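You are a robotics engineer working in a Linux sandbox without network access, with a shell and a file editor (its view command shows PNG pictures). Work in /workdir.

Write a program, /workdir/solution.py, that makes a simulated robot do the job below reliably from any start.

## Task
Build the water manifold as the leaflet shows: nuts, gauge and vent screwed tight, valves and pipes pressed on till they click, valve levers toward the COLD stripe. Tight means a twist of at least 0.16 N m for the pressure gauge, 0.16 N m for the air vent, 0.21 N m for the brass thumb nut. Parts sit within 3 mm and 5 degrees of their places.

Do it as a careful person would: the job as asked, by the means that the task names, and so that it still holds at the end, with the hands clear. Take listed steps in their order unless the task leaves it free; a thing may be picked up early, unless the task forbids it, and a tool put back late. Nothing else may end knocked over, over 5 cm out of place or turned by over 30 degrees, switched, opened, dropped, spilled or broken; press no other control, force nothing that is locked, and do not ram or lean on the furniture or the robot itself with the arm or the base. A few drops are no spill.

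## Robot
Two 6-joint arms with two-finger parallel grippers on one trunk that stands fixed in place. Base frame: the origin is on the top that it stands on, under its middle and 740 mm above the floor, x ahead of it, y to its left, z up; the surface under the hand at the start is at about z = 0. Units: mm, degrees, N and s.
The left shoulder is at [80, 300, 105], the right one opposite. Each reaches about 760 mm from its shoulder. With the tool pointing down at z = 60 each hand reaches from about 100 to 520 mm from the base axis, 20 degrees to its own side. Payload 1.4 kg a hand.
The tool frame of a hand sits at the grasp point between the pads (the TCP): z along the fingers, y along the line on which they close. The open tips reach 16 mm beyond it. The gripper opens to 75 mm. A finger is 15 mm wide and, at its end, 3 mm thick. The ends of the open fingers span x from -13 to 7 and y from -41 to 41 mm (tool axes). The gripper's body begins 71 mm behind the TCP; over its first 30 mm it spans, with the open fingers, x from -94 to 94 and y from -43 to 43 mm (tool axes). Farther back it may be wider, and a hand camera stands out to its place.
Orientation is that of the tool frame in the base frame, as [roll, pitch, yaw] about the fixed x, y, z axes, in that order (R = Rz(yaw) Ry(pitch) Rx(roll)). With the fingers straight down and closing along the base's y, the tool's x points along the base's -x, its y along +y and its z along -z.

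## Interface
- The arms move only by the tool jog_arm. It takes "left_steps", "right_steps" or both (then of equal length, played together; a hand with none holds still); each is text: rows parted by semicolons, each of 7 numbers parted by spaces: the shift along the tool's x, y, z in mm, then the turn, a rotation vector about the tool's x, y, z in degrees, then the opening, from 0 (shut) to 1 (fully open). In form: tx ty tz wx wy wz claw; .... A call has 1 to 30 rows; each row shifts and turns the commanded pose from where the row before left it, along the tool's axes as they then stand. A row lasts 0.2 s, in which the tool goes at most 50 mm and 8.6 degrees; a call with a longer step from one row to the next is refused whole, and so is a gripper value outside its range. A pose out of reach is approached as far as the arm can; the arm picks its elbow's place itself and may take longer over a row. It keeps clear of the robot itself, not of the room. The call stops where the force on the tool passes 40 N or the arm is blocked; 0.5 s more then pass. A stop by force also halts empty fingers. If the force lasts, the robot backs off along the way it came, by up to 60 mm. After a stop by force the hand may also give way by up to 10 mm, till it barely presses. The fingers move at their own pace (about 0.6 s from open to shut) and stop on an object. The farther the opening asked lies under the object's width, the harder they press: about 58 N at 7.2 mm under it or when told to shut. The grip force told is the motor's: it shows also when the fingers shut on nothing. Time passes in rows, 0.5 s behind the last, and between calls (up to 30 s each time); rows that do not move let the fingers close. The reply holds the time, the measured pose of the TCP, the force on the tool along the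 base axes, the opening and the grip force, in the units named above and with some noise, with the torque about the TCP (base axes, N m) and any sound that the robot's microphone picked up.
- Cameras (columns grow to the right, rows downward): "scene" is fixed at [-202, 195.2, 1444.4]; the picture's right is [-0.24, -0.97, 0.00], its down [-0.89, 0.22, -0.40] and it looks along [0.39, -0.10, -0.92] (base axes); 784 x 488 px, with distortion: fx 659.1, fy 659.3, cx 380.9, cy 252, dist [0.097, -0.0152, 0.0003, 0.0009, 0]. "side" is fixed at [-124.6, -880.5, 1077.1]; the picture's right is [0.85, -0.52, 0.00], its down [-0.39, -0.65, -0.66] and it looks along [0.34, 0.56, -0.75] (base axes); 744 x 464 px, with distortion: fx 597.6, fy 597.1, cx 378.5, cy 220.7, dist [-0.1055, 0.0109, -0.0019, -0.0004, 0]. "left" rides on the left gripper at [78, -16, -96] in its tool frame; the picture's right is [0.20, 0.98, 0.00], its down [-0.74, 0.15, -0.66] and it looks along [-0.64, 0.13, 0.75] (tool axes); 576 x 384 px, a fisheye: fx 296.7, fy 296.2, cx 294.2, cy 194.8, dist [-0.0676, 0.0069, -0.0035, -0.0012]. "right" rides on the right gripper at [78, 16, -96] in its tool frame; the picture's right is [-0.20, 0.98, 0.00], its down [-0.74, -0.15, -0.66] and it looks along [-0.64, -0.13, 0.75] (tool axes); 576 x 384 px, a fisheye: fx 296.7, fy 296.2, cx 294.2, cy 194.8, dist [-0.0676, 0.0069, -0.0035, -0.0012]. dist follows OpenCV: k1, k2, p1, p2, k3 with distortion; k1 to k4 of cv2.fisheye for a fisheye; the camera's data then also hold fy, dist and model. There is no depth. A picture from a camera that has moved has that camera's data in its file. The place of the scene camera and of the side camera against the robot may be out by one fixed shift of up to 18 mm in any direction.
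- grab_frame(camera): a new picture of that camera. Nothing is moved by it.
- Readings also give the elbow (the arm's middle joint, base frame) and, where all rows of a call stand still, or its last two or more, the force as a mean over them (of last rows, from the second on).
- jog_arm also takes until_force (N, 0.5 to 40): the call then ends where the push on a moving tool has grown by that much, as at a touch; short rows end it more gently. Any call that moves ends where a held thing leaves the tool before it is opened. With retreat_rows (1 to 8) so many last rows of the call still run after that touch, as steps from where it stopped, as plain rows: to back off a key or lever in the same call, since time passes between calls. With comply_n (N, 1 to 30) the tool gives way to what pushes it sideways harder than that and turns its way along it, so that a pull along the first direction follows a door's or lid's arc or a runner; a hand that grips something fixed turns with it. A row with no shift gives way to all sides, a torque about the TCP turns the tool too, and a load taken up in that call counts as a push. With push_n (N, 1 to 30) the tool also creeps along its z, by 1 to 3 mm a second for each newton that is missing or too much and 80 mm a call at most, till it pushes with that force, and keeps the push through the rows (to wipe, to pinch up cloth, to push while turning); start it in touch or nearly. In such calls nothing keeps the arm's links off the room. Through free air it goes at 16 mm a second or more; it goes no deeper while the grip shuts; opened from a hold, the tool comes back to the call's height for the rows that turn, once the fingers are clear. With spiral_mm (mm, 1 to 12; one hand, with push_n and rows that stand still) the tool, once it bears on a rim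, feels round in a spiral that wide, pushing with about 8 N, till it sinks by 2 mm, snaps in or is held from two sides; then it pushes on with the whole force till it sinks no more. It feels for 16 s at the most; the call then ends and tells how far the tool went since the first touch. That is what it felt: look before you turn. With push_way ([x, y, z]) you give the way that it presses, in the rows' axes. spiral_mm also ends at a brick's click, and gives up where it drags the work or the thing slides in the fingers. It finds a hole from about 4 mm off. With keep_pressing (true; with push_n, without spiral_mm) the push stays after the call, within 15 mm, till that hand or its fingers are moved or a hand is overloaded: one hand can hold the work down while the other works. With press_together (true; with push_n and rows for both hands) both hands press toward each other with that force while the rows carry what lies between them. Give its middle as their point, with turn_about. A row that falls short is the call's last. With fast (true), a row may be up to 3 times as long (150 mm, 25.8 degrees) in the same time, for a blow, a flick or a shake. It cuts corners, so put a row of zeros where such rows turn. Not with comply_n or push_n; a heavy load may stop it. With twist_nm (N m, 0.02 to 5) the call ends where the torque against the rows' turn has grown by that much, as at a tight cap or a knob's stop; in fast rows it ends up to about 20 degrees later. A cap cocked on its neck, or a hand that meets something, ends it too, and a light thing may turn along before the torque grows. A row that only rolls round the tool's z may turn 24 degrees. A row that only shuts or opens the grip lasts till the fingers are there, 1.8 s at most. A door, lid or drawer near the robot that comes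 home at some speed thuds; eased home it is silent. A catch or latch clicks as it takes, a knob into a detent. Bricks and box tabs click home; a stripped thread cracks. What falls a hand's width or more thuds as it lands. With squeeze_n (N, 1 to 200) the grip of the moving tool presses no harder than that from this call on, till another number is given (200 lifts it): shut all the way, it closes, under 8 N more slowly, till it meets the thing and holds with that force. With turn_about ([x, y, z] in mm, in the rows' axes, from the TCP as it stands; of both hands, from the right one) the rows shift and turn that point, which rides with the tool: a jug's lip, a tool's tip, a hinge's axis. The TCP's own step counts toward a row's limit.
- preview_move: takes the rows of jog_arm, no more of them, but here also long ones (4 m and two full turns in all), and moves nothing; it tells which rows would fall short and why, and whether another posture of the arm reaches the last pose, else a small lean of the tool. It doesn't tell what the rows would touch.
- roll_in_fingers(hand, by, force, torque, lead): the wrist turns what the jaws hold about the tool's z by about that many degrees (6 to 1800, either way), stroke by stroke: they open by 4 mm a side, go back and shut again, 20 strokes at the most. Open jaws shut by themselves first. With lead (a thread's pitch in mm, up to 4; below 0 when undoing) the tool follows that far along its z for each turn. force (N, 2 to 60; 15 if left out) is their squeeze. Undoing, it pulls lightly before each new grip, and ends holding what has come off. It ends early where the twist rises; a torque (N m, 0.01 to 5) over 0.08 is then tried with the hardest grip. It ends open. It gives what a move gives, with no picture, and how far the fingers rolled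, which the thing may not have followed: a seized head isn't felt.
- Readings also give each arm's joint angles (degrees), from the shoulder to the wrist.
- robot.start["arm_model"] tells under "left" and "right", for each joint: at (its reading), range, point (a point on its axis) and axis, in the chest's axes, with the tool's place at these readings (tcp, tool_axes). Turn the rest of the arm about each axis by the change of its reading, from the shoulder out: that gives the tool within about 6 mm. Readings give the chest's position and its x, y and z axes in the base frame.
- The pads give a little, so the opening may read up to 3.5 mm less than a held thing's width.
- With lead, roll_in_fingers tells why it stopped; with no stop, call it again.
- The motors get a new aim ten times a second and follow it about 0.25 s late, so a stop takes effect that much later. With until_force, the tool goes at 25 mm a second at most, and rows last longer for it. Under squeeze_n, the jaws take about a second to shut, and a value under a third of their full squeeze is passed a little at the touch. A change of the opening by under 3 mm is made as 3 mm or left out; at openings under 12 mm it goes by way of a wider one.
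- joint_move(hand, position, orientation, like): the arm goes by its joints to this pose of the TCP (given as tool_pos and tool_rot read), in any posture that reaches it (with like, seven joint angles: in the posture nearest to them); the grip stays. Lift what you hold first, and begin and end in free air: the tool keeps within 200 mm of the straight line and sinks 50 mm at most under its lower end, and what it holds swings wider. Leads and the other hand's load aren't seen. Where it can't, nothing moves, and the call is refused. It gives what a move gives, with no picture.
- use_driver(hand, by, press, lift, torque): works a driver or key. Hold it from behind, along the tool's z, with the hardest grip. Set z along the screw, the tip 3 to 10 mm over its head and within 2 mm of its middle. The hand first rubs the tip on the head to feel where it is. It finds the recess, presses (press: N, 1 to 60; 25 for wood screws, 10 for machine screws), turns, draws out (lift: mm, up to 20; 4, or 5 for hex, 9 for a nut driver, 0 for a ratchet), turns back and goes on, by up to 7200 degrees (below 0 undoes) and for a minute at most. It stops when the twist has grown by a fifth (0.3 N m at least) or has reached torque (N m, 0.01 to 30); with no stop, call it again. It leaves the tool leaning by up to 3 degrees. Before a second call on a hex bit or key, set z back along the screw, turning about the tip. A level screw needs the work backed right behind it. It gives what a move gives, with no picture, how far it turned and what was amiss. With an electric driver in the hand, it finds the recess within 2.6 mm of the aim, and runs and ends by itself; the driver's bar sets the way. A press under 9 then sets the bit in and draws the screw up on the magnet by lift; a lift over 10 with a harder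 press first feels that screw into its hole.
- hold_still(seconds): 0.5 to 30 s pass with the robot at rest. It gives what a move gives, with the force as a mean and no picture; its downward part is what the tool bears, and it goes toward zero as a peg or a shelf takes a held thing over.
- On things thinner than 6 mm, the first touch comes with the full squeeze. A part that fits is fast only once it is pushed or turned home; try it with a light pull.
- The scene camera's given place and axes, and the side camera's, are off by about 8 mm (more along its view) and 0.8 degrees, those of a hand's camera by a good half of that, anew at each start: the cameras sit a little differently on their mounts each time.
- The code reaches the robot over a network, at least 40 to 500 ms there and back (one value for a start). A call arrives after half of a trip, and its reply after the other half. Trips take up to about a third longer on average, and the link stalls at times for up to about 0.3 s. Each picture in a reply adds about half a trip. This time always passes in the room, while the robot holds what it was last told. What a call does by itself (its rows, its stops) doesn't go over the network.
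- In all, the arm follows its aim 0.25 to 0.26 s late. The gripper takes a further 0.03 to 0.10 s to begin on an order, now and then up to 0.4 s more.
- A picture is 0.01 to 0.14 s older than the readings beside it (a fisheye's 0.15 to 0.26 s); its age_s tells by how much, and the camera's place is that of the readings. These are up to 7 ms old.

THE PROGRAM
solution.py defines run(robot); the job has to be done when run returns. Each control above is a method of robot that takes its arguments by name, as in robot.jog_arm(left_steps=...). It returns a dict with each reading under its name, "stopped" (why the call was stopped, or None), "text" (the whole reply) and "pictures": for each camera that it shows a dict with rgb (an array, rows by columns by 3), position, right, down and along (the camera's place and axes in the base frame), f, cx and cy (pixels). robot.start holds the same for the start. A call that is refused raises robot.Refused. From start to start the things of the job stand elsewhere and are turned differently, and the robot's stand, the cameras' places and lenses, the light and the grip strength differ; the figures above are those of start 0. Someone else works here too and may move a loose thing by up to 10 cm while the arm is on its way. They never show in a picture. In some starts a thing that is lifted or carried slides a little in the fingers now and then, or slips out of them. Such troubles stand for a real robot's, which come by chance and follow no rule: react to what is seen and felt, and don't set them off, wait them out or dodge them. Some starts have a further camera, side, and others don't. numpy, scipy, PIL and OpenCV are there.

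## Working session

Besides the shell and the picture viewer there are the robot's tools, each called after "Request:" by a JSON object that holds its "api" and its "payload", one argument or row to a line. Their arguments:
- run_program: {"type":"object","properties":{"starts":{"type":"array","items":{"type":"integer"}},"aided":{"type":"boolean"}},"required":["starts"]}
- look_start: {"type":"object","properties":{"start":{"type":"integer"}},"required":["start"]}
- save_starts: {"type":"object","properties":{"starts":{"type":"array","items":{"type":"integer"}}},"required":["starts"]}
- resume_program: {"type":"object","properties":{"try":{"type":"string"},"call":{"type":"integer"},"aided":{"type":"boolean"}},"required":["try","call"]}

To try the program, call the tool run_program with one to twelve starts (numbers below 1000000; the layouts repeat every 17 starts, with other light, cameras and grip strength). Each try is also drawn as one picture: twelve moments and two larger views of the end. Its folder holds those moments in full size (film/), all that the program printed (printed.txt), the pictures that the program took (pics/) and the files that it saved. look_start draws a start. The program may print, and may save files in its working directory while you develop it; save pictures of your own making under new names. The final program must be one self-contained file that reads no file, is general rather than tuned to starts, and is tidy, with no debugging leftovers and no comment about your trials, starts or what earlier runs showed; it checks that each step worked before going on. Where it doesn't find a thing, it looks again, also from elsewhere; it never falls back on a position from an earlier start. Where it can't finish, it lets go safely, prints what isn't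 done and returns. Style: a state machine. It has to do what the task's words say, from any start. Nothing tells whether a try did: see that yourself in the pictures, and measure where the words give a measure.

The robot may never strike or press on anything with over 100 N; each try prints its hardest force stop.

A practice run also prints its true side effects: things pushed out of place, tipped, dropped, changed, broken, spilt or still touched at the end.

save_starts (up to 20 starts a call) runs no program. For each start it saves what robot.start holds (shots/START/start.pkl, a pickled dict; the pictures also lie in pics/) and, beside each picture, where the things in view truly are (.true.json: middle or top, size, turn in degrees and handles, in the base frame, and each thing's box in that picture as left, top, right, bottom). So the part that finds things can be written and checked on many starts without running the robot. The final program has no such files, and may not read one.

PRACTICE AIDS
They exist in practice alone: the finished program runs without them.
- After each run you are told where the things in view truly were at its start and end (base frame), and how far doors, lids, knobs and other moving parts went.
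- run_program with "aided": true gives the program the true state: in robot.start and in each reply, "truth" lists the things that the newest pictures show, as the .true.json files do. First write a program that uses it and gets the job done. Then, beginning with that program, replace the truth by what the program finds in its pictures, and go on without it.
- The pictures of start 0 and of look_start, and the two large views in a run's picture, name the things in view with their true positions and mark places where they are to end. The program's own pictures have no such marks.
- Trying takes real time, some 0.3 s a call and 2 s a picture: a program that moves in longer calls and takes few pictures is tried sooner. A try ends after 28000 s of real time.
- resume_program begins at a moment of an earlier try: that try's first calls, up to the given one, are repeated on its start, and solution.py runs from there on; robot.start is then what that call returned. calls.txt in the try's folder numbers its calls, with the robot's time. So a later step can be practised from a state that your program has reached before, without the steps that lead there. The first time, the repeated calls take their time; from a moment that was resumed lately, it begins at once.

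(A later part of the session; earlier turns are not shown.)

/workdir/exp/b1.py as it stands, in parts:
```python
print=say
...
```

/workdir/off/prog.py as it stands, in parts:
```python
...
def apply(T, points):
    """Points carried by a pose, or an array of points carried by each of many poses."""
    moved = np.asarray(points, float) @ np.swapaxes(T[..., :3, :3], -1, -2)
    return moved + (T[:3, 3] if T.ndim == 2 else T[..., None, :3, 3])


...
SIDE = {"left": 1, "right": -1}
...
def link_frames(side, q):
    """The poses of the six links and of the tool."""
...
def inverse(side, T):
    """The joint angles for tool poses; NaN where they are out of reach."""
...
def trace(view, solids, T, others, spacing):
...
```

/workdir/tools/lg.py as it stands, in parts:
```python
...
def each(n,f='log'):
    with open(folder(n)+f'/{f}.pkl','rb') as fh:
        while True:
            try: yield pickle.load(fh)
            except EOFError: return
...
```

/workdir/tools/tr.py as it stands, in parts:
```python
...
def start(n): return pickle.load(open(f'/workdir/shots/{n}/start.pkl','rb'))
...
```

```bash
cd /workdir && grep -v "^\[[0-9]*\] Setback" runs/013_start56/say.txt | awk -F'[][]' '$2>280 && $2<480' | cut -c1-170 | head -120; cd tools; cat > t40.py <<'E'
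from lg import *
n,t0,t1=sys.argv[1],float(sys.argv[2]),float(sys.argv[3])
n=int(n) if n.isdigit() else n
np.set_printoptions(precision=1,suppress=True,linewidth=200)
for e in each(n,'trace'):
    if t0<=e['t']<=t1:
        side=SIDE[e['hand']]; qa=inverse(side,e['aim'])
        print(round(e['t'],1),e['hand'][0],e['by'][-2:],'q',e['q'],'aim-q',qa-e['q'],'tool',e['tool'][:3,3],'w',e['r']['grip_width'],'F',e['r']['wrist_force'],e['text'][:2] if e['text'] else '')
E
python t40.py 013_start56 440 492 | cut -c1-330
```

```text
[281]    #39 feel 0.64 [-0.0, -0.1, -0.0] [0.2, -0.0, 0.1]
[281]    #39 seat [('assembly', 0.68, 676)] [0.3, 0.6, 2.1, -0.2, -0.0, 0.0]
[288]    peck [-1.1, 0.5, 12.3] tilt 0 F [0.0, -0.5, -1.6]
[289]    laid True [-1.0, 1.0, -0.2]
[294] CHECK 1:blue bar 
[294]    #40 seat [('assembly', 0.73, 713)] [-0.0, -0.5, 1.3, -0.2, 0.2, -0.1]
[294]    placed? fit 0.74 n360 share 0.42 vis 0.70 [-1.4, -0.7, 0.2, -0.0, -0.1, 0.0] turned 0 fast True
[294]    truth blue banded manifold bar [8.4, -37.7, 41.0] 0 0 [14.0, 68.0] plate [380.0, 117.0] -66.0
[294] PICK 3:clamp ([100.2, 530.1, 6.1], 0.69)
[294]    route left grip 4 tilt 0 finish 3 onward 3
[310]    #41 took q0.74 [100.9, 529.0, 10.1] width 21.1 F [0.4, 1.3, -1.7]
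[310] CARRY 3:clamp 
[310]    #42 feel 0.86 [-1.2, -0.0, -0.2] [-0.0, 0.5, -0.1]
[310] ENTER 3:clamp 
[316]    #43 feel 0.66 [1.5, 0.1, 0.3] [-0.0, 0.2, -0.0]
[316]    #43 seat [('assembly', 0.57, 807)] [1.2, 1.1, 0.2, -0.3, 0.1, 0.0]
[323]    peck [-0.9, 0.7, 5.4] tilt 1 F [2.5, -1.8, 1.7]
[324]    laid True [0.4, 0.2, 1.1]
[328] CHECK 3:clamp 
[328]    #44 seat [('assembly', 0.54, 976)] [0.2, 0.6, -0.4, -0.5, 0.2, 0.0]
[328]    placed? fit 0.50 n83 share 0.60 vis 1.00 [-0.2, -0.1, 0.6, -0.0, -0.0, -0.1] turned 0 fast True
[328]    truth clamp bar [128.0, -0.1, 48.0] 0 0 [42.0, 54.0] plate [380.0, 117.0] -66.0
[328] PICK 2:clamp ([552.2, 469.8, 6.1], 0.65)
[328]    route left grip 6 tilt 20 finish 2 onward 2
[345]    #45 took q0.75 [549.7, 470.6, 6.7] width 21.1 F [-4.9, -2.1, -1.7]
[345] CARRY 2:clamp 
[345]    #46 feel 0.92 [1.7, -0.0, -2.7] [-0.2, -0.5, 0.2]
[345] ENTER 2:clamp 
[349]    #47 feel 0.93 [0.1, 0.0, 0.0] [-0.1, -0.1, -0.0]
[349]    #47 seat [('assembly', 0.61, 591)] [-1.4, -1.0, 0.3, 0.2, 0.1, -0.1]
[354]    peck [0.8, -0.5, 14.0] tilt 20 F [0.2, 0.4, 1.9]
[355]    laid True [0.1, -0.0, 1.9]
[359] CHECK 2:clamp 
[359]    #48 seat [('assembly', 0.51, 980)] [-0.6, -0.8, 0.2, 0.2, 0.1, -0.1]
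[359]    placed? fit 0.72 n109 share 0.80 vis 1.00 [-0.0, 0.4, 0.8, 0.1, -0.1, 0.2] turned 0 fast True
[359]    truth clamp bar [-127.6, 1.0, 49.0] 0 5 [42.0, 56.0] plate [380.0, 117.0] -66.0
[359] PICK 5:nut ([207.8, 298.1, 7.1], 0.68)
[359]    route left grip 7 tilt 10 finish 9 onward 9
[373]    #49 took q0.90 [208.7, 296.8, 7.1] width 26.7 F [0.7, 0.9, -2.5]
[373] CARRY 5:nut 
[373]    #50 feel 0.77 [-0.7, 0.2, -0.1] [-0.2, -0.2, 0.1]
[373] ENTER 5:nut 
[378]    #51 feel 0.75 [0.0, -0.2, 0.1] [0.3, -0.0, -0.0]
[378]    #51 seat [('assembly', 0.58, 1176)] [1.1, 1.4, 0.6, -0.1, 0.1, 0.2]
[385]    peck [12.2, -8.3, 11.2] tilt 11 F [7.5, -4.4, 2.2]
[394]    peck [12.1, -9.5, 11.1] tilt 11 F [7.6, -4.9, 2.0]
[402]    peck [11.8, -9.4, 10.9] tilt 11 F [3.9, -2.2, 1.2]
[411]    peck [11.9, -9.4, 11.3] tilt 11 F [8.2, -6.7, 2.3]
[412]   ## Setback the nut does not go onto its seat 
[412] RECOVER 5:nut 
[414] CARRY 5:nut 
[414]    #52 feel 0.75 [0.0, 0.2, -0.1] [-0.3, 0.2, 0.0]
[414] ENTER 5:nut 
[416]    #53 feel 0.80 [0.1, -0.1, -0.1] [0.1, 0.1, 0.1]
[416]    #53 seat [('assembly', 0.58, 1191)] [-0.3, 0.1, 2.6, -0.2, 0.4, 0.1]
[426]    peck [31.8, -24.3, -3.2] tilt 14 F [-6.5, 4.4, -3.2]
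[426]   ## Setback the left arm does not reach 
[426] RECOVER 5:nut 
[427] CARRY 5:nut 
[427]    #54 feel 0.77 [-0.0, -0.0, -0.1] [-0.0, -0.1, 0.0]
[427] ENTER 5:nut 
[431]   ## Setback the left arm did not get there: it fell short 
[431] RECOVER 5:nut 
[432] CARRY 5:nut 
[432]    #55 feel 0.84 [-0.1, 0.0, 0.2] [-0.0, 0.3, 0.0]
[432]    stop at [190.0, 90.0, 0.0]
[442]    ! ['go_above', 'go', 'follow'] stops so far: 1 | stopped in row 5 (left hand): the arm was blocked (hand on something outside); the commanded pose is now the mea
[442]   ## Setback the left arm did not get there: stopped in row 5 (left hand): the arm was blocked (hand on something outside); the commanded pose is now the measured o
[442] RECOVER 5:nut 
[443] CARRY 5:nut 
[443]    #56 feel 0.66 [-0.5, -0.0, 0.4] [0.1, 0.5, 0.0]
[443]    stop at [190.0, 90.0, 0.0]
[450]   ## Setback the left arm did not get there: it fell short 
[450] RECOVER 5:nut 
[451] CARRY 5:nut 
[451]    #57 feel 0.74 [-0.6, 0.2, 0.7] [-0.1, 1.0, -0.1]
[451]    stop at [190.0, 90.0, 0.0]
[459]   ## Setback the left arm did not get there: it fell short 
[459] RECOVER 5:nut 
[460] CARRY 5:nut 
[460]    #58 feel 0.80 [-0.2, 0.2, 0.3] [-0.2, 0.6, -0.1]
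[460]    stop at [190.0, 90.0, 0.0]
[466]   ## Setback the left arm did not get there: it fell short 
[466] RECOVER 5:nut 
[468] CARRY 5:nut 
[468]    #59 feel 0.81 [0.1, -0.2, -0.4] [0.2, 0.5, 0.1]
[468]    stop at [190.0, 90.0, 0.0]
[475]   ## Setback the left arm did not get there: it fell short 
[475] RECOVER 5:nut 
[476] CARRY 5:nut 
[476]    #60 feel 0.79 [0.1, -0.1, -0.1] [0.0, 0.5, 0.0]
[476]    stop at [190.0, 90.0, 0.0]
442.1 l ['go', 'follow'] q [ 54.9  15.4 120.7  -4.2  87.  -50. ] aim-q [  7.3 -27.1  15.3  86.2  -7.4  12.2] tool [358.3 -50.3  25.6] w 26.7 F [-0.6, 0.7, 6.4] ['stops so far: 1', 'stopped in row 5 (left hand): the arm was blocked (hand on something outside); the commanded pose is now the measured one']
443.4 l ['_run_code', 'recover'] q [ 55.1  15.3 120.7  -4.1  87.  -49.9] aim-q [-0.2  0.1 -0.  -0.  -0.1 -0. ] tool [358.2 -50.1  25.8] w 26.7 F [-1.6, 1.5, 4.1] ['stops so far: 1']
450.0 l ['go', 'follow'] q [ 61.1 -10.  132.   69.7  79.6 -24.1] aim-q [-0.1 -3.4  4.6 11.3  1.7  0.6] tool [123.2 199.3  61.6] w 26.7 F [0.6, -1.5, 0.5] ["left hand out of reach, approached as far as the arm can: row 25 (row 25: the arm would meet the robot's body; short by 12.0 mm and 2.0 degrees)", 'stops so far: 1']
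451.3 l ['_run_code', 'recover'] q [ 61.1 -10.  132.   69.7  79.7 -24.1] aim-q [-0.1 -3.5  4.6 11.3  1.7  0.6] tool [123.2 199.4  61.6] w 26.7 F [0.2, -1.6, -0.8] ['stops so far: 1']
458.7 l ['go', 'follow'] q [ 59.6 -10.1 132.4  71.2  93.3  48.2] aim-q [-0.1 -3.1  4.6 11.6  2.   0.8] tool [116.4 192.6  59.6] w 26.7 F [-0.6, -0.5, -0.1] ['stops so far: 1']
460.1 l ['_run_code', 'recover'] q [ 59.6 -10.1 132.4  71.2  93.3  48.2] aim-q [-0.1 -3.   4.6 11.6  2.   0.8] tool [116.4 192.7  59.6] w 26.7 F [-0.1, 0.4, 0.0] ['stops so far: 1']
466.3 l ['go', 'follow'] q [ 60.6 -11.  132.2  73.3  74.5 -55. ] aim-q [ 0.4 -3.1  4.6 10.2  1.6  1.2] tool [126.2 201.3  61.8] w 26.7 F [-0.1, -0.3, -0.2] ['stops so far: 1']
467.7 l ['_run_code', 'recover'] q [ 60.6 -11.  132.2  73.3  74.5 -55. ] aim-q [ 0.4 -3.1  4.6 10.2  1.6  1.2] tool [126.2 201.3  61.8] w 26.7 F [-0.8, -0.9, 0.8] ['stops so far: 1']
475.1 l ['go', 'follow'] q [ 60.6 -11.4 134.   66.4  89.1  19.5] aim-q [-0.1 -3.4  4.7 11.9  1.6  0.4] tool [120.6 195.1  54.4] w 26.7 F [-0.8, -0.7, 0.4] ['stops so far: 1']
476.5 l ['_run_code', 'recover'] q [ 60.6 -11.5 134.   66.4  89.1  19.5] aim-q [-0.1 -3.4  4.7 11.9  1.6  0.4] tool [120.5 195.2  54.4] w 26.7 F [0.1, -0.3, 1.1] ['stops so far: 1']
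481.9 l ['go', 'follow'] q [ 60.  -12.5 131.9  62.4  81.8 -10.7] aim-q [ 0.2 -2.9  7.3 14.8  2.2  0.6] tool [135.7 173.9  56.6] w 26.7 F [-1.1, -0.4, -0.1] ["left hand out of reach, approached as far as the arm can: row 20 (row 20: the arm would meet the robot's body; short by 16.0 mm and 3.0 degrees)", 'stops so far: 1']
483.3 l ['_run_code', 'recover'] q [ 60.1 -12.5 132.   62.3  81.9 -10.6] aim-q [ 0.1 -2.9  7.2 14.8  2.1  0.5] tool [135.8 174.1  56.5] w 26.7 F [-0.6, -0.1, 1.5] ['stops so far: 1']
490.7 l ['go', 'follow'] q [ 71.4 -14.7 134.2  72.1  76.3 -72.6] aim-q [ 3.1 -3.3  6.6 14.6 -3.1  2.2] tool [120.2 190.2  55.3] w 26.7 F [-0.9, -0.6, 1.2] ['stops so far: 1']
491.9 l ['go', 'follow'] q [ 71.4 -14.6 134.2  72.1  76.3 -72.7] aim-q [ 3.2 -3.4  6.7 14.6 -3.1  2.3] tool [120.1 190.2  55.2] w 26.7 F [-1.8, -0.7, 1.1] ['stops so far: 1']
```

```bash
cd /workdir/tools; python t40.py 013_start56 372 436 | cut -c1-360; grep -n "out of reach\|body" -r ../runs/013_start*/calls.txt | cut -c1-220 | head -5; cat > t41.py <<'E'
from lg import *
import collections,re
np.set_printoptions(precision=1,suppress=True,linewidth=200)
for d in sorted(glob.glob('/workdir/runs/0*_start*')):
    n=d.split('/')[-1]
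    if not os.path.exists(d+'/trace.pkl'): continue
    try: es=list(each(n,'trace'))
    except Exception as x: continue
    k=0
    for e in es:
        if not isinstance(e,dict) or 'text' not in e: continue
        t=' '.join(e['text'])
        if 'out of reach' in t:
            k+=1
            if k<5: print(n,round(e['t']),e['hand'],e['by'][-2:],e['q'],inverse(SIDE[e['hand']],e['aim'])-e['q'],re.findall(r'\((.*?)\)',t)[:1])
E
python t41.py | cut -c1-300
```

```text
373.1 l ['take', 'glide'] q [  6.1 -31.2 144.7  61.   79.3 -81.8] aim-q [ 0.1 -0.5 -0.3 -0.   0.1 -0.3] tool [208.8 299.5  40.2] w 26.7 F [0.7, 0.9, -2.5] 
377.5 l ['go', 'follow'] q [37.4 39.7 47.  79.7 96.5 85.2] aim-q [ 0.4  0.1  0.7 -0.8  0.4  0.6] tool [434.8  -0.6 137. ] w 26.7 F [-4.4, 3.4, -3.3] 
380.4 l ['peck', 'settle'] q [38.6 49.9 38.3 81.9 98.5 87.7] aim-q [0.5 0.3 0.6 4.3 0.6 0.5] tool [449.  -16.3  94.5] w 26.7 F [3.5, -1.1, 0.0] 
383.0 l ['peck', 'settle'] q [38.7 49.8 38.9 82.1 98.8 87.9] aim-q [0.5 0.6 0.  5.6 0.5 0.4] tool [446.8 -15.1  92.7] w 26.7 F [-5.8, 5.6, -3.8] 
385.1 l ['peck', 'glide'] q [38.9 48.1 43.4 80.1 99.1 89.2] aim-q [ 0.3  0.3  0.3  7.6  0.1 -0.9] tool [443.2 -12.4  86.8] w 26.7 F [7.5, -4.4, 2.2] 
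386.5 l ['back_off', 'glide'] q [38.8 44.8 47.3 83.1 98.9 88.1] aim-q [ 0.3 -1.1  0.8  1.6 -0.4 -0.6] tool [422.3   3.3  94.4] w 26.7 F [4.6, -3.7, 2.0] 
388.9 l ['peck', 'settle'] q [38.8 49.3 40.3 82.  98.7 87.6] aim-q [ 0.5  1.2 -1.6  5.7  0.5  0.7] tool [442.8 -13.4  90. ] w 26.7 F [-9.3, 7.4, -4.9] 
391.4 l ['peck', 'settle'] q [38.8 50.4 37.6 81.8 98.7 87.6] aim-q [0.5 0.6 0.  5.9 0.6 0.7] tool [449.9 -19.2  94.2] w 26.7 F [1.5, 0.5, -0.8] 
393.8 l ['peck', 'glide'] q [38.8 48.7 42.2 80.6 98.8 88.5] aim-q [ 0.4 -0.1  0.9  7.1  0.5 -0.3] tool [443.1 -13.5  86.8] w 26.7 F [7.6, -4.9, 2.0] 
395.2 l ['back_off', 'glide'] q [38.9 44.6 47.4 83.4 99.2 88.2] aim-q [ 0.4 -0.6  0.1  4.3  0.  -0.6] tool [421.5   5.2  95. ] w 26.7 F [4.4, -3.7, 0.6] 
397.7 l ['peck', 'settle'] q [38.8 50.  38.  81.6 98.8 87.8] aim-q [0.5 0.8 0.2 6.1 0.6 0.6] tool [449.7 -19.   95.7] w 26.7 F [0.4, 1.1, -1.4] 
400.3 l ['peck', 'settle'] q [38.9 50.  38.9 81.7 98.9 87.7] aim-q [ 0.5  0.9 -0.4  6.   0.4  0.7] tool [447.5 -16.7  91.4] w 26.7 F [-4.1, 3.9, -3.8] 
402.3 l ['peck', 'glide'] q [38.9 49.  41.8 81.1 98.9 89. ] aim-q [ 0.4 -0.2  1.5  6.6  0.4 -0.6] tool [442.8 -13.5  86.6] w 26.7 F [3.9, -2.2, 1.2] 
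403.6 l ['back_off', 'glide'] q [39.  44.6 47.8 83.5 99.4 88.6] aim-q [ 0.4 -0.5 -0.2  4.2 -0.  -0.9] tool [420.3   5.8  93.4] w 26.7 F [4.1, -2.9, -0.9] 
406.2 l ['peck', 'settle'] q [38.8 50.4 38.7 81.8 98.8 87.9] aim-q [ 0.6  0.5 -0.5  5.9  0.6  0.6] tool [447.  -17.9  88.6] w 26.7 F [1.8, -0.7, -0.3] 
408.8 l ['peck', 'settle'] q [38.9 49.8 38.2 81.7 98.8 88.1] aim-q [ 0.5  1.  -0.1  6.   0.6  0.4] tool [448.7 -19.3  96.4] w 26.7 F [-1.8, 2.0, -1.4] 
410.9 l ['peck', 'glide'] q [39.  48.6 42.3 80.7 99.2 89.1] aim-q [ 0.3  0.1  1.   7.   0.2 -0.6] tool [442.8 -13.5  86.9] w 26.7 F [8.2, -6.7, 2.3] 
412.3 l ['back_off', 'glide'] q [38.9 45.6 47.  83.5 98.8 88. ] aim-q [ 0.5 -1.5  0.6  4.2 -0.2 -0.4] tool [420.7   2.8  89.9] w 26.7 F [5.1, -4.0, 0.4] 
413.6 l ['_run_code', 'recover'] q [38.9 45.5 47.1 83.4 98.8 87.9] aim-q [ 0.5 -1.5  0.6  4.3 -0.2 -0.3] tool [420.7   2.8  89.8] w 26.7 F [5.3, -4.2, 0.5] 
415.7 l ['go', 'follow'] q [37.5 44.9 40.  82.5 97.  80.5] aim-q [ 0.   1.5 -3.6 27.2 -0.4 -0.3] tool [439.6  -6.1 126.4] w 26.7 F [3.3, -2.8, -0.5] ['left hand out of reach, approached as far as the arm can: row 4 (row 4: joint 4 at its end (1 is at the shoulder); short by 9.0 mm and 3.0 degrees)']
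419.2 l ['peck', 'settle'] q [ 39.   56.5  24.   75.2 100.   82.8] aim-q [ 0.6 -6.6 15.6 12.5 -0.3  0.6] tool [499.5 -55.  113.3] w 26.7 F [-5.6, 4.7, -2.4] 
421.5 l ['peck', 'settle'] q [38.9 49.9 37.7 72.2 99.7 82.9] aim-q [ 0.6 -4.4 11.4 15.5 -0.4  0.6] tool [479.5 -39.9 103.3] w 26.7 F [-0.9, 0.6, 0.4] 
425.7 l ['peck', 'glide'] q [39.  48.9 45.1 72.4 99.1 82.9] aim-q [ 0.5 -6.  10.1 15.3 -0.8  0.5] tool [459.6 -26.   74. ] w 26.7 F [-6.5, 4.4, -3.2] 
427.0 l ['_run_code', 'recover'] q [39.  48.7 45.  72.4 99.1 82.9] aim-q [ 0.5 -5.8 10.3 15.3 -0.8  0.5] tool [459.6 -26.7  76.1] w 26.7 F [-2.3, 2.5, -2.5] 
431.0 l ['go', 'follow'] q [37.5 39.9 50.2 83.6 96.5 80.7] aim-q [ 0.1  0.5 -2.7 40.1 -0.5 -0.3] tool [409.5  16.  118.8] w 26.7 F [-4.9, 3.4, -4.5] ['left hand out of reach, approached as far as the arm can: row 13 (row 13: joint 4 at its end (1 is at the shoulder); short by 5.0 mm and 2.0 degrees)']
432.4 l ['_run_code', 'recover'] q [37.5 40.  50.1 83.8 96.5 80.7] aim-q [ 0.1  0.4 -2.6 40.  -0.5 -0.4] tool [409.6  16.  119.1] w 26.7 F [-2.1, 2.1, -3.0] 
013_start54 392 right ['screw_down', 'glide'] [ 40.4 -36.3 140.6  79.  110.9 -76.3] [ 0.9  1.1  5.  -4.9  0.9  0.8] ["row 1: the arm would meet the robot's body; short by 5.0 mm and 1.0 degrees"]
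013_start54 406 right ['go', 'follow'] [-43.9 -16.4 122.5  87.3  79.1  41.8] [  84.   -23.8   16.    -6.3   29.9 -120.1] ['row 1: joint 4 at its end (1 is at the shoulder']
013_start54 410 right ['go', 'follow'] [-35.3 -33.6 128.9  80.5  78.  116.6] [  5.   13.3  -3.8   5.7   5.9 -94.3] ['row 14: joint 6 at its end (1 is at the shoulder']
013_start54 411 right ['go', 'follow'] [-36.5 -33.7 129.1  80.5  78.  116.5] [  63.6    8.1   -1.7   -4.    27.7 -170.4] ['row 1: joint 6 at its end (1 is at the shoulder']
013_start56 416 left ['go', 'follow'] [37.5 44.9 40.  82.5 97.  80.5] [ 0.   1.5 -3.6 27.2 -0.4 -0.3] ['row 4: joint 4 at its end (1 is at the shoulder']
013_start56 431 left ['go', 'follow'] [37.5 39.9 50.2 83.6 96.5 80.7] [ 0.1  0.5 -2.7 40.1 -0.5 -0.3] ['row 13: joint 4 at its end (1 is at the shoulder']
013_start56 450 left ['go', 'follow'] [ 61.1 -10.  132.   69.7  79.6 -24.1] [-0.1 -3.4  4.6 11.3  1.7  0.6] ["row 25: the arm would meet the robot's body; short by 12.0 mm and 2.0 degrees"]
013_start56 482 left ['go', 'follow'] [ 60.  -12.5 131.9  62.4  81.8 -10.7] [ 0.2 -2.9  7.3 14.8  2.2  0.6] ["row 20: the arm would meet the robot's body; short by 16.0 mm and 3.0 degrees"]
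```

```bash
cd /workdir; grep -h "errors" runs/013_start*/say.txt | cut -c1-220; cd tools; python - <<'E'
from lg import *
np.set_printoptions(precision=1,suppress=True,linewidth=200)
print(start(0)['arm_model']['left'])
for d in sorted(glob.glob('/workdir/runs/013_start*')):
    n=d.split('/')[-1]; es=list(each(n,'trace')); err=[e for e in each(n) if e['errors'] is not None][-1]['errors']
    for h in SIDE:
        Q=np.array([e['q'] for e in es if e['hand']==h]); A=np.array([inverse(SIDE[h],e['aim']) for e in es if e['hand']==h]); k=Q[:,3].argmax()
        print(n,h,'q4max',Q[k,3].round(1),'aim',A[k,3].round(1),'off',err[12*(h=='right')+3].round(1),'| q6',Q[:,5].min().round(1),Q[:,5].max().round(1),err[12*(h=='right')+5].round(1))
E
```

```text
[65]    plate [318.9, 36.4, -92.4] errors [-0.3, 0.2, -0.2, -2.5, -0.7, -0.5, 0.3, 0.9, 1.6, 0.1, -0.9, -1.4, -0.1, 0.5, -0.3, 1.4, -0.2, 1.1, -0.3, 0.9, 2.0, -0.1, -0.8, -1.6]
[64]    plate [301.3, 95.9, -88.8] errors [-0.4, 0.2, -0.2, -0.5, -1.0, -0.1, 0.6, 1.0, 1.3, 0.1, -0.7, -1.3, -0.0, 0.4, -0.2, 1.1, 1.4, 0.1, -0.6, 1.0, 2.5, -0.0, -0.7, -1.5]
[68]    plate [324.8, 48.6, -89.9] errors [-0.2, 0.1, -0.2, 0.2, 0.2, -1.9, -0.2, 0.6, 1.8, 0.0, -0.7, -1.3, -0.3, 0.1, -0.4, 0.6, -0.9, 3.5, 0.2, 0.6, 1.3, -0.0, -0.4, -1.4]
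[58]    plate [320.5, -329.9, -180.1] errors [-0.4, 0.8, -0.2, -2.2, -1.1, 3.3, 0.2, 0.2, 0.6, 0.6, -0.5, -1.4, -0.3, 0.5, -0.3, 2.1, -2.7, 2.3, -0.2, 0.3, 2.8, -0.0, -0.8, -1.3]
[64]    plate [381.4, 115.4, -66.2] errors [-0.2, 0.4, -0.1, 3.9, 0.5, -0.5, 0.4, 1.2, 2.6, 0.1, -0.9, -1.4, 0.0, 0.3, -0.2, 2.9, 0.4, -0.4, -0.4, 1.2, 2.3, -0.1, -0.9, -1.6]
[62]    plate [334.1, -190.6, -176.6] errors [-0.3, 0.6, -0.2, 2.6, -0.5, 0.6, 0.1, 0.5, 1.6, 0.1, -0.6, -1.2, -0.2, -0.0, -0.3, -0.1, -1.2, 1.0, -0.1, 0.5, 1.5, -0.1, -0.7, -1.3]
[56]    plate [165.9, 28.9, 92.1] errors [0.0, 0.1, -0.3, -5.0, 1.2, 0.3, -1.0, 1.0, 1.9, 0.3, -0.8, -1.4, -0.5, 0.5, -0.5, -0.5, -1.7, -0.6, 1.0, 1.0, 2.4, -0.3, -1.0, -1.3]
[63]    plate [274.0, 106.5, 89.2] errors [-0.1, 0.2, -0.1, -0.2, 1.1, 0.1, 0.1, 1.0, 1.9, 0.1, -0.9, -1.4, -0.0, 0.3, -0.3, -2.8, -0.1, 0.1, -0.1, 1.0, 1.2, -0.2, -0.8, -1.3]
[59]    plate [279.7, 192.9, 111.1] errors [-0.3, 0.4, -0.3, -1.8, -1.0, -3.8, 0.0, 0.7, 2.4, 0.3, -0.9, -1.4, -0.2, 0.2, -0.2, 0.2, 0.0, 2.1, -0.0, 0.7, 1.3, -0.1, -0.5, -1.3]
[55]    plate [234.6, 13.5, -51.9] errors [0.0, 0.4, -0.3, 0.4, 0.8, -0.9, -0.5, 1.2, 2.5, 0.2, -1.0, -1.4, -0.2, 0.3, -0.6, -1.3, -0.8, 0.4, 0.5, 1.2, 2.1, -0.1, -0.7, -1.5]
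[58]    plate [297.4, -16.5, 2.0] errors [-0.5, 0.2, -0.1, -1.1, -2.4, 0.1, 0.7, 0.3, 1.0, 0.2, -0.7, -1.1, -0.1, 0.2, -0.4, 0.4, -0.3, 2.0, -0.6, 0.3, 2.2, -0.1, -0.7, -1.4]
[73]    plate [325.2, 49.1, -90.1] errors [-0.1, 0.1, -0.2, -1.8, 0.2, -1.1, 0.3, 0.6, 1.6, 0.1, -0.7, -1.4, 0.0, 0.3, -0.2, 3.1, 0.1, 0.1, -0.3, 0.6, 1.8, -0.2, -0.7, -1.5]
{'at': [0.51, 24.83, 0.0, 75.13, 80.72, 89.6, 0.57], 'range': [[-148.0, 173.0], [-88.0, 118.0], [0.0, 0.0], [2.0, 175.0], [-88.0, 88.0], [2.0, 178.0], [-118.0, 118.0]], 'point': [[60.0, 300.0, -40.9], [80.0, 299.8, 0.0], [80.0, 299.8, 0.0], [190.9, 298.8, 239.6], [442.5, 296.6, 256.3], [481.2, 296.3, 181.9], [441.2, 296.4, 147.1]], 'axis': [[0.0, 0.0, -1.0], [0.0089, 1.0, 0.0], [0.0, 0.0, 0.0], [0.0089, 1.0, 0.0], [0.0089, 1.0, 0.0], [0.9999, -0.0089, -0.0119], [0.0119, 0.0069, 0.9999]], 'slides': [False, False, False, False, False, False, False], 'tcp': [395.7, 295.4, 16.6], 'tool_axes': [[-0.9999, -0.001, 0.0119], [-0.0011, 1.0, -0.0069], [-0.0119, -0.0069, -0.9999]]}
013_start51 left q4max 90.4 aim 67.6 off -2.5 | q6 -111.7 113.6 -0.5
013_start51 right q4max 84.3 aim 84.2 off 1.4 | q6 -111.4 112.0 1.1
013_start52 left q4max 85.1 aim 86.3 off -0.5 | q6 -111.3 115.4 -0.1
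013_start52 right q4max 83.4 aim 83.6 off 1.1 | q6 -116.0 109.9 0.1
013_start53 left q4max 85.1 aim 85.5 off 0.2 | q6 -115.0 112.0 -1.9
013_start53 right q4max 82.4 aim 82.5 off 0.6 | q6 -112.3 111.9 3.5
013_start54 left q4max 83.9 aim 84.0 off -2.2 | q6 -112.5 78.8 3.3
013_start54 right q4max 87.8 aim 68.2 off 2.1 | q6 -112.4 116.9 2.3
013_start56 left q4max 84.4 aim 84.7 off 3.9 | q6 -113.7 113.2 -0.5
013_start56 right q4max 82.1 aim 86.1 off 2.9 | q6 -111.5 111.9 -0.4
013_start58 left q4max 86.3 aim 86.3 off 2.6 | q6 -111.7 114.0 0.6
013_start58 right q4max 87.2 aim 86.8 off -0.1 | q6 -114.2 114.4 1.0
013_start59 left q4max 84.5 aim 84.4 off -5.0 | q6 -109.3 112.9 0.3
013_start59 right q4max 80.8 aim 80.9 off -0.5 | q6 -113.2 112.1 -0.6
013_start60 left q4max 86.0 aim 86.1 off -0.2 | q6 -113.1 115.5 0.1
013_start60 right q4max 85.3 aim 85.5 off -2.8 | q6 -110.9 109.5 0.1
013_start61 left q4max 85.9 aim 85.9 off -1.8 | q6 -105.8 115.0 -3.8
013_start61 right q4max 81.4 aim 80.9 off 0.2 | q6 -112.4 107.8 2.1
013_start64 left q4max 85.2 aim 85.1 off 0.4 | q6 -112.4 112.9 -0.9
013_start64 right q4max 86.3 aim 86.3 off -1.3 | q6 -111.8 111.1 0.4
013_start65 left q4max 84.4 aim 84.6 off -1.1 | q6 -110.1 114.6 0.1
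013_start65 right q4max 87.2 aim 86.1 off 0.4 | q6 -115.1 113.4 2.0
013_start66 left q4max 85.3 aim 84.0 off -1.8 | q6 -115.1 112.3 -1.1
013_start66 right q4max 86.4 aim 86.1 off 3.1 | q6 -115.0 111.6 0.1
```

```bash
cd /workdir/tools; python - <<'E'
from lg import *
np.set_printoptions(precision=1,suppress=True,linewidth=200)
for d in sorted(glob.glob('/workdir/runs/013_start*')):
    n=d.split('/')[-1]; es=list(each(n,'trace')); err=[e for e in each(n) if e['errors'] is not None][-1]['errors']; k=0
    for e in es:
        a=inverse(SIDE[e['hand']],e['aim'])
        if e['by'][-1] in('follow','settle') and np.abs(a-e['q']).max()>2.2 and not e['stopped']:
            k+=1
            if k<4: print(n,round(e['t']),e['hand'][0],e['by'][-2:],e['q'],a-e['q'],e['tool'][:3,3],'off',err[12*(e['hand']=='right'):][3:6],e['r']['joint angles'],'M',e['r']['moment'])
E
python t40.py 013_start54 380 412 | cut -c1-300
```

```text
013_start51 263 l ['go', 'follow'] [ 51.9  24.4  81.3  73.1  87.2 -41.2] [ 0.6 -2.4  0.   0.3  0.5  0.1] [291.9  29.8  94.7] off [-2.5 -0.7 -0.5] [51.9, 24.4, 0.0, 81.3, 73.2, 87.2, -41.2] M [0.04, 0.02, 0.03]
013_start51 529 l ['go', 'follow'] [ 26.6  11.9  65.6  86.6  67.7 106. ] [-0.  -3.2  2.5 -2.7 -1.5  0.8] [341.1  39.9 280.1] off [-2.5 -0.7 -0.5] [26.7, 11.9, 0.0, 65.6, 86.6, 67.7, 106.1] M [0.02, -0.05, -0.01]
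013_start51 544 l ['go', 'follow'] [ 80.8  15.5 108.   47.  142.4 -85.7] [ 0.4 -1.2  0.  -1.6  2.5 -0.2] [264.4 -20.7 134.1] off [-2.5 -0.7 -0.5] [80.8, 15.4, 0.0, 108.0, 47.1, 142.5, -85.6] M [0.01, 0.03, 0.01]
013_start52 253 l ['go', 'follow'] [ 40.5  22.6  84.6  70.1  88.3 -49. ] [ 0.4 -2.6  0.8 -0.4  0.9 -0.1] [348.8  92.8  90.8] off [-0.5 -1.  -0.1] [40.5, 22.5, 0.0, 84.7, 70.1, 88.3, -49.0] M [0.02, 0.05, 0.02]
013_start52 255 l ['go', 'follow'] [ 40.8  22.3  83.7  71.3  88.7 -49.3] [ 0.2 -2.8 -1.   0.9  0.9 -0.5] [347.9  92.4  97.2] off [-0.5 -1.  -0.1] [40.8, 22.3, 0.0, 83.6, 71.4, 88.7, -49.3] M [-0.05, -0.01, 0.03]
013_start52 395 l ['go', 'follow'] [-68.8 -13.4 149.7  -6.3  67.5  71.9] [-0.1 -1.3 -0.4 -5.8 -2.2  0.6] [272.1 564.1  80.8] off [-0.5 -1.  -0.1] [-68.8, -13.4, 0.0, 149.7, -6.3, 67.6, 71.8] M [-0.16, 0.1, 0.13]
013_start53 472 l ['go', 'follow'] [ 66.2  19.3  93.   83.8 119.7 -75.4] [ 0.1 -0.7 -0.5  0.6  2.4  0.6] [289.8  80.7 130.9] off [ 0.2  0.2 -1.9] [66.2, 19.3, 0.0, 93.0, 83.9, 119.7, -75.3] M [-0.03, 0.08, 0.01]
013_start53 477 l ['go', 'follow'] [  50.8  -18.3  137.2   53.6  146.9 -115. ] [-0.2 -1.4  0.3 -1.4  2.4 -0.2] [321.5 232.3 162. ] off [ 0.2  0.2 -1.9] [50.8, -18.3, 0.0, 137.2, 53.7, 146.9, -114.9] M [0.0, 0.04, 0.0]
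013_start53 494 l ['go', 'follow'] [  1.8 -33.3  94.9 -13.1  91.   -1.7] [-1.6 -1.9 -0.1 -2.3 -0.5  1.3] [331.  296.1 618.1] off [ 0.2  0.2 -1.9] [2.0, -33.3, 0.0, 94.9, -13.1, 91.2, -1.8] M [0.0, -0.04, 0.01]
013_start54 51 l ['go', 'follow'] [  77.2   45.3   39.1   65.2  111.5 -101.2] [ 0.5  2.3 -3.5  2.2  0.6 -0.1] [ 284.6 -221.8  191. ] off [-2.2 -1.1  3.3] [77.2, 45.4, 0.0, 38.9, 65.3, 111.5, -101.3] M [-0.06, 0.04, -0.01]
013_start54 314 r ['go', 'follow'] [73.1 61.2 23.  70.2 94.9  9.2] [ 0.4  4.1 -8.9  4.4  0.3  0.3] [228.3 210.9  73. ] off [ 2.1 -2.7  2.3] [73.1, 61.0, 0.0, 23.3, 70.0, 94.9, 9.2] M [-0.03, 0.02, 0.03]
013_start54 406 r ['go', 'follow'] [-43.9 -16.4 122.5  87.3  79.1  41.8] [  84.   -23.8   16.    -6.3   29.9 -120.1] [ 192.6 -333.   136.8] off [ 2.1 -2.7  2.3] [-43.9, -16.4, 0.0, 122.5, 87.3, 79.1, 41.7] M [-0.03, -0.01, 0.0]
013_start56 172 r ['go', 'follow'] [40.2 41.9 33.4 82.1 41.4 83.7] [ 0.3  1.  -0.9  4.  -0.5 -0.6] [328.7 116.1 271.8] off [ 2.9  0.4 -0.4] [40.3, 41.8, 0.0, 33.7, 81.9, 41.3, 83.8] M [0.16, -0.24, -0.07]
013_start56 196 l ['go', 'follow'] [ 15.   43.1  36.2  79.3  36.8 113.2] [ 0.2  1.3 -1.5  6.5 -0.4  0. ] [510.4  23.2 267.8] off [ 3.9  0.5 -0.5] [15.0, 43.0, 0.0, 36.2, 79.2, 36.8, 113.2] M [-0.2, -0.56, -0.03]
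013_start56 380 l ['peck', 'settle'] [38.6 49.9 38.3 81.9 98.5 87.7] [0.5 0.3 0.6 4.3 0.6 0.5] [449.  -16.3  94.5] off [ 3.9  0.5 -0.5] [38.6, 49.9, 0.0, 38.4, 81.9, 98.5, 87.7] M [-0.3, -0.27, -0.04]
013_start58 214 r ['go', 'follow'] [62.4 45.2 45.6 76.7 97.1 63.3] [ 0.2  2.2 -3.4  2.5  0.7  0.4] [268.3 136.3 104.5] off [-0.1 -1.2  1. ] [62.4, 45.2, 0.0, 45.5, 76.7, 97.2, 63.3] M [0.11, 0.03, 0.08]
013_start58 267 l ['go', 'follow'] [  67.1   55.    30.3   84.2   97.  -111.7] [ 0.1 -3.   0.7 -2.1  2.1 -0.5] [ 333.2 -154.8   99.9] off [ 2.6 -0.5  0.6] [67.1, 54.8, 0.0, 30.6, 84.0, 97.0, -111.7] M [-0.11, 0.01, 0.01]
013_start58 270 l ['peck', 'settle'] [  68.5   54.9   38.5   79.1   99.1 -109.6] [ 0.1 -0.6 -1.7 -0.7  2.2  0.4] [ 326.  -152.7   65.4] off [ 2.6 -0.5  0.6] [68.5, 55.0, 0.0, 38.3, 79.3, 99.0, -109.6] M [-0.11, 0.03, -0.07]
013_start60 232 l ['go', 'follow'] [ 23.    0.3 114.8  57.3  77.4 110.8] [ 0.2 -1.3 -0.1 -2.  -2.6  0.5] [320.6 109.5  94.9] off [-0.2  1.1  0.1] [23.1, 0.4, 0.0, 114.7, 57.4, 77.5, 110.9] M [0.06, -0.04, 0.01]
013_start61 250 l ['go', 'follow'] [ -1.3 -10.7 122.9  66.3  88.3 112.6] [ 0.2 -1.3 -0.6 -1.5 -3.   0.4] [301.  257.5  93.2] off [-1.8 -1.  -3.8] [-1.3, -10.7, 0.0, 122.9, 66.4, 88.3, 112.7] M [0.27, 0.14, -0.04]
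013_start64 237 l ['go', 'follow'] [50.5 21.7 84.3 69.3 85.4 -1.1] [ 0.2 -2.3  0.4  0.2 -0.2 -0.4] [273.   29.8  96.5] off [ 0.4  0.8 -0.9] [50.6, 21.7, 0.0, 84.3, 69.3, 85.5, -1.1] M [-0.04, 0.01, 0.04]
013_start65 163 l ['go', 'follow'] [-26.7  40.7  46.7  53.2  41.8 109.8] [-0.2  1.7 -2.4  1.4  0.4  0.3] [608.4 413.8 273.2] off [-1.1 -2.4  0.1] [-26.7, 40.7, 0.0, 46.7, 53.1, 41.8, 109.9] M [0.0, -0.08, -0.04]
013_start65 172 r ['go', 'follow'] [-60.1  45.8  40.6  59.7  31.2  67.1] [ 0.   2.2 -3.2  2.  -0.4  0.1] [ 452.9 -659.5  251.6] off [ 0.4 -0.3  2. ] [-60.1, 45.9, 0.0, 40.5, 59.9, 31.3, 67.0] M [-0.04, 0.04, 0.02]
013_start65 267 r ['take', 'settle'] [  63.9   52.    43.5   80.    89.7 -110.8] [-0.7  1.9 -2.7  1.3  0.7 -0.1] [323.3 134.4  62.2] off [ 0.4 -0.3  2. ] [63.9, 52.0, 0.0, 43.6, 79.9, 89.6, -110.9] M [-0.02, 0.04, 0.02]
013_start66 805 r ['go', 'follow'] [-19.2  -7.  132.2  51.7  60.1  77.7] [-0.2 -1.8  2.2 -1.7 -1.3  1.8] [ 312.4 -257.3   76.4] off [3.1 0.1 0.1] [-19.3, -7.1, 0.0, 132.2, 51.8, 60.1, 77.6] M [-0.01, 0.04, 0.01]
013_start66 819 r ['go', 'follow'] [ -2.2 -33.6  94.1 -14.7  87.9   2.1] [ 2.5 -1.9  0.4 -0.6  2.4 -2.5] [ 338.3 -302.5  617.7] off [3.1 0.1 0.1] [-2.3, -33.6, 0.0, 94.1, -14.7, 87.9, 2.2] M [0.01, 0.06, 0.04]
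380.7 r ['withdraw', 'set_opening'] q [-29.5 -40.  141.2  76.5  92.8 107.8] aim-q [ 0.4 -0.  -0.   0.1  0.   0.1] tool [ 190.8 -330.1   78.2] w 46.6 F [0.5, 1.3, -0.4] 
382.1 r ['withdraw', 'glide'] q [-29.1 -39.3 136.7  80.6  92.8 108. ] aim-q [ 0.4  0.2 -0.7  0.6  0.1 -0. ] tool [ 191.2 -330.2   97.2] w 46.6 F [-1.6, 0.2, -2.1] 
388.7 r ['go', 'follow'] q [ 39.3 -39.3 138.   81.3 109.3 -78.5] aim-q [1.  0.1 0.5 0.4 0.4 0.4] tool [ 189.8 -323.8  111.2] w 46.6 F [0.7, -0.5, 0.7] 
391.1 r ['screw_down', 'settle'] q [ 40.5 -36.2 140.6  79.  110.9 -76.2] aim-q [ 0.7  0.8  1.  -0.6  0.9  0.7] tool [ 191.2 -325.3   99.2] w 46.6 F [0.2, -1.3, 1.4] 
392.0 r ['screw_down', 'glide'] q [ 40.4 -36.3 140.6  79.  110.9 -76.3] aim-q [ 0.9  1.1  5.  -4.9  0.9  0.8] tool [ 191.2 -325.3   99.2] w 46.6 F [0.9, -1.5, 0.8] ["right hand out of reach, approached as far as the arm can: row 1 (row 1: the arm would meet the robot's body; short by 5.0 mm and 1.0 
401.3 r ['screw_down', 'sweep'] q [-43.8 -16.1 130.7  77.9  79.3  41.8] aim-q [ 0.2  0.4  3.9 -4.8  0.1  0.6] tool [ 192.9 -333.1   98.6] w 0.0 F [-0.5, 0.5, -0.8] 
402.3 r ['withdraw', 'relax'] q [-43.9 -16.  126.9  82.6  79.1  41.5] aim-q [ 0.2 -0.   3.7 -4.7  0.2  0.3] tool [ 192.2 -332.5  116.4] w 0.0 F [0.1, 0.6, -2.8] 
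403.6 r ['withdraw', 'set_opening'] q [-44.  -16.  126.6  82.7  79.1  41.5] aim-q [ 0.2 -0.   4.  -4.8  0.1  0.3] tool [ 192.7 -333.3  117.5] w 48.3 F [0.0, 1.1, -1.3] 
404.9 r ['withdraw', 'glide'] q [-43.9 -16.3 123.4  86.3  79.1  41.8] aim-q [ 0.5 -0.9  4.1 -4.5  0.2  0.5] tool [ 192.7 -333.1  132.8] w 48.3 F [0.6, 0.0, -1.3] 
406.0 r ['go', 'follow'] q [-43.9 -16.4 122.5  87.3  79.1  41.8] aim-q [  84.   -23.8   16.    -6.3   29.9 -120.1] tool [ 192.6 -333.   136.8] w 48.3 F [-1.1, 1.1, -2.2] ['right hand out of reach, approached as far as the arm can: row 1 (row 1: joint 4 at its end (1 is at the shoulder); short by 14.
409.7 r ['go', 'follow'] q [-35.3 -33.6 128.9  80.5  78.  116.6] aim-q [  5.   13.3  -3.8   5.7   5.9 -94.3] tool [ 237.9 -332.7  137.9] w 48.3 F [1.3, -1.0, 2.9] ['right hand out of reach, approached as far as the arm can: row 14 (row 14: joint 6 at its end (1 is at the shoulder); short by 2.0 mm a
410.6 r ['go', 'follow'] q [-36.5 -33.7 129.1  80.5  78.  116.5] aim-q [  63.6    8.1   -1.7   -4.    27.7 -170.4] tool [ 237.  -335.1  137.3] w 48.3 F [0.3, 0.6, 1.1] ['right hand out of reach, approached as far as the arm can: row 1 (row 1: joint 6 at its end (1 is at the shoulder); short by 8.0 m
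```

```bash
cd /workdir; ls runs/013_start56/film; cd tools; python - <<'E'
from lg import *
np.set_printoptions(precision=1,suppress=True,linewidth=200)
for side,q in ((-1,[40.2,41.9,33.4,82.1,41.4,83.7]),(1,[15,43.1,36.2,79.3,36.8,113.2]),(1,[38.6,49.9,38.3,81.9,98.5,87.7]),(1,[38.9,44.6,47.4,83.4,99.2,88.2]),(1,[67.1,55,30.3,84.2,97,-111.7]),(-1,[40.4,-36.3,140.6,79,110.9,-76.3])):
    F=link_frames(side,np.array(q)); print([f[:3,3].round() for f in F[2:]], 'cam',apply(F[-1],[78,0,-96]),'tail',apply(F[-1],[-94,0,-80]))
E
```

```text
00_0s.png
01_27s.png
02_51s.png
03_97s.png
04_134s.png
05_165s.png
06_215s.png
07_255s.png
08_319s.png
09_394s.png
10_466s.png
11_566s.png
[array([ 210., -173.,  301.]), array([379., -30., 422.]), array([401., -12., 353.]), array([401., -12., 353.]), array([321., 122., 280.])] cam [292.7  70.7 389.4] tail [412.   39.2 268.5]
[array([254., 248., 298.]), array([475., 189., 402.]), array([501., 182., 333.]), array([501., 182., 333.]), array([500.,  19., 277.])] cam [495.8  55.4 395.3] tail [504.1 138.  243.8]
[array([233., 162., 275.]), array([423.,  10., 343.]), array([433.,   2., 270.]), array([433.,   2., 270.]), array([443., -30., 101.])] cam [372.5 -90.5 182.8] tail [484.1  41.  193.5]
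[array([220., 171., 293.]), array([412.,  16., 344.]), array([417.,  12., 271.]), array([417.,  12., 271.]), array([416.,  -9., 100.])] cam [350.7 -74.8 181.8] tail [462.3  56.5 193.9]
[array([152.,  82., 256.]), array([ 245., -138.,  336.]), array([ 250., -150.,  264.]), array([ 250., -150.,  264.]), array([ 324., -168.,  109.])] cam [ 383.  -153.6  216.8] tail [ 216.9 -162.9  170.5]
[array([ -44., -388.,  318.]), array([ 148., -225.,  315.]), array([ 145., -228.,  242.]), array([ 145., -228.,  242.]), array([ 195., -315.,  102.])] cam [ 210.1 -350.6  219.9] tail [ 140.3 -212.5  143.1]
```

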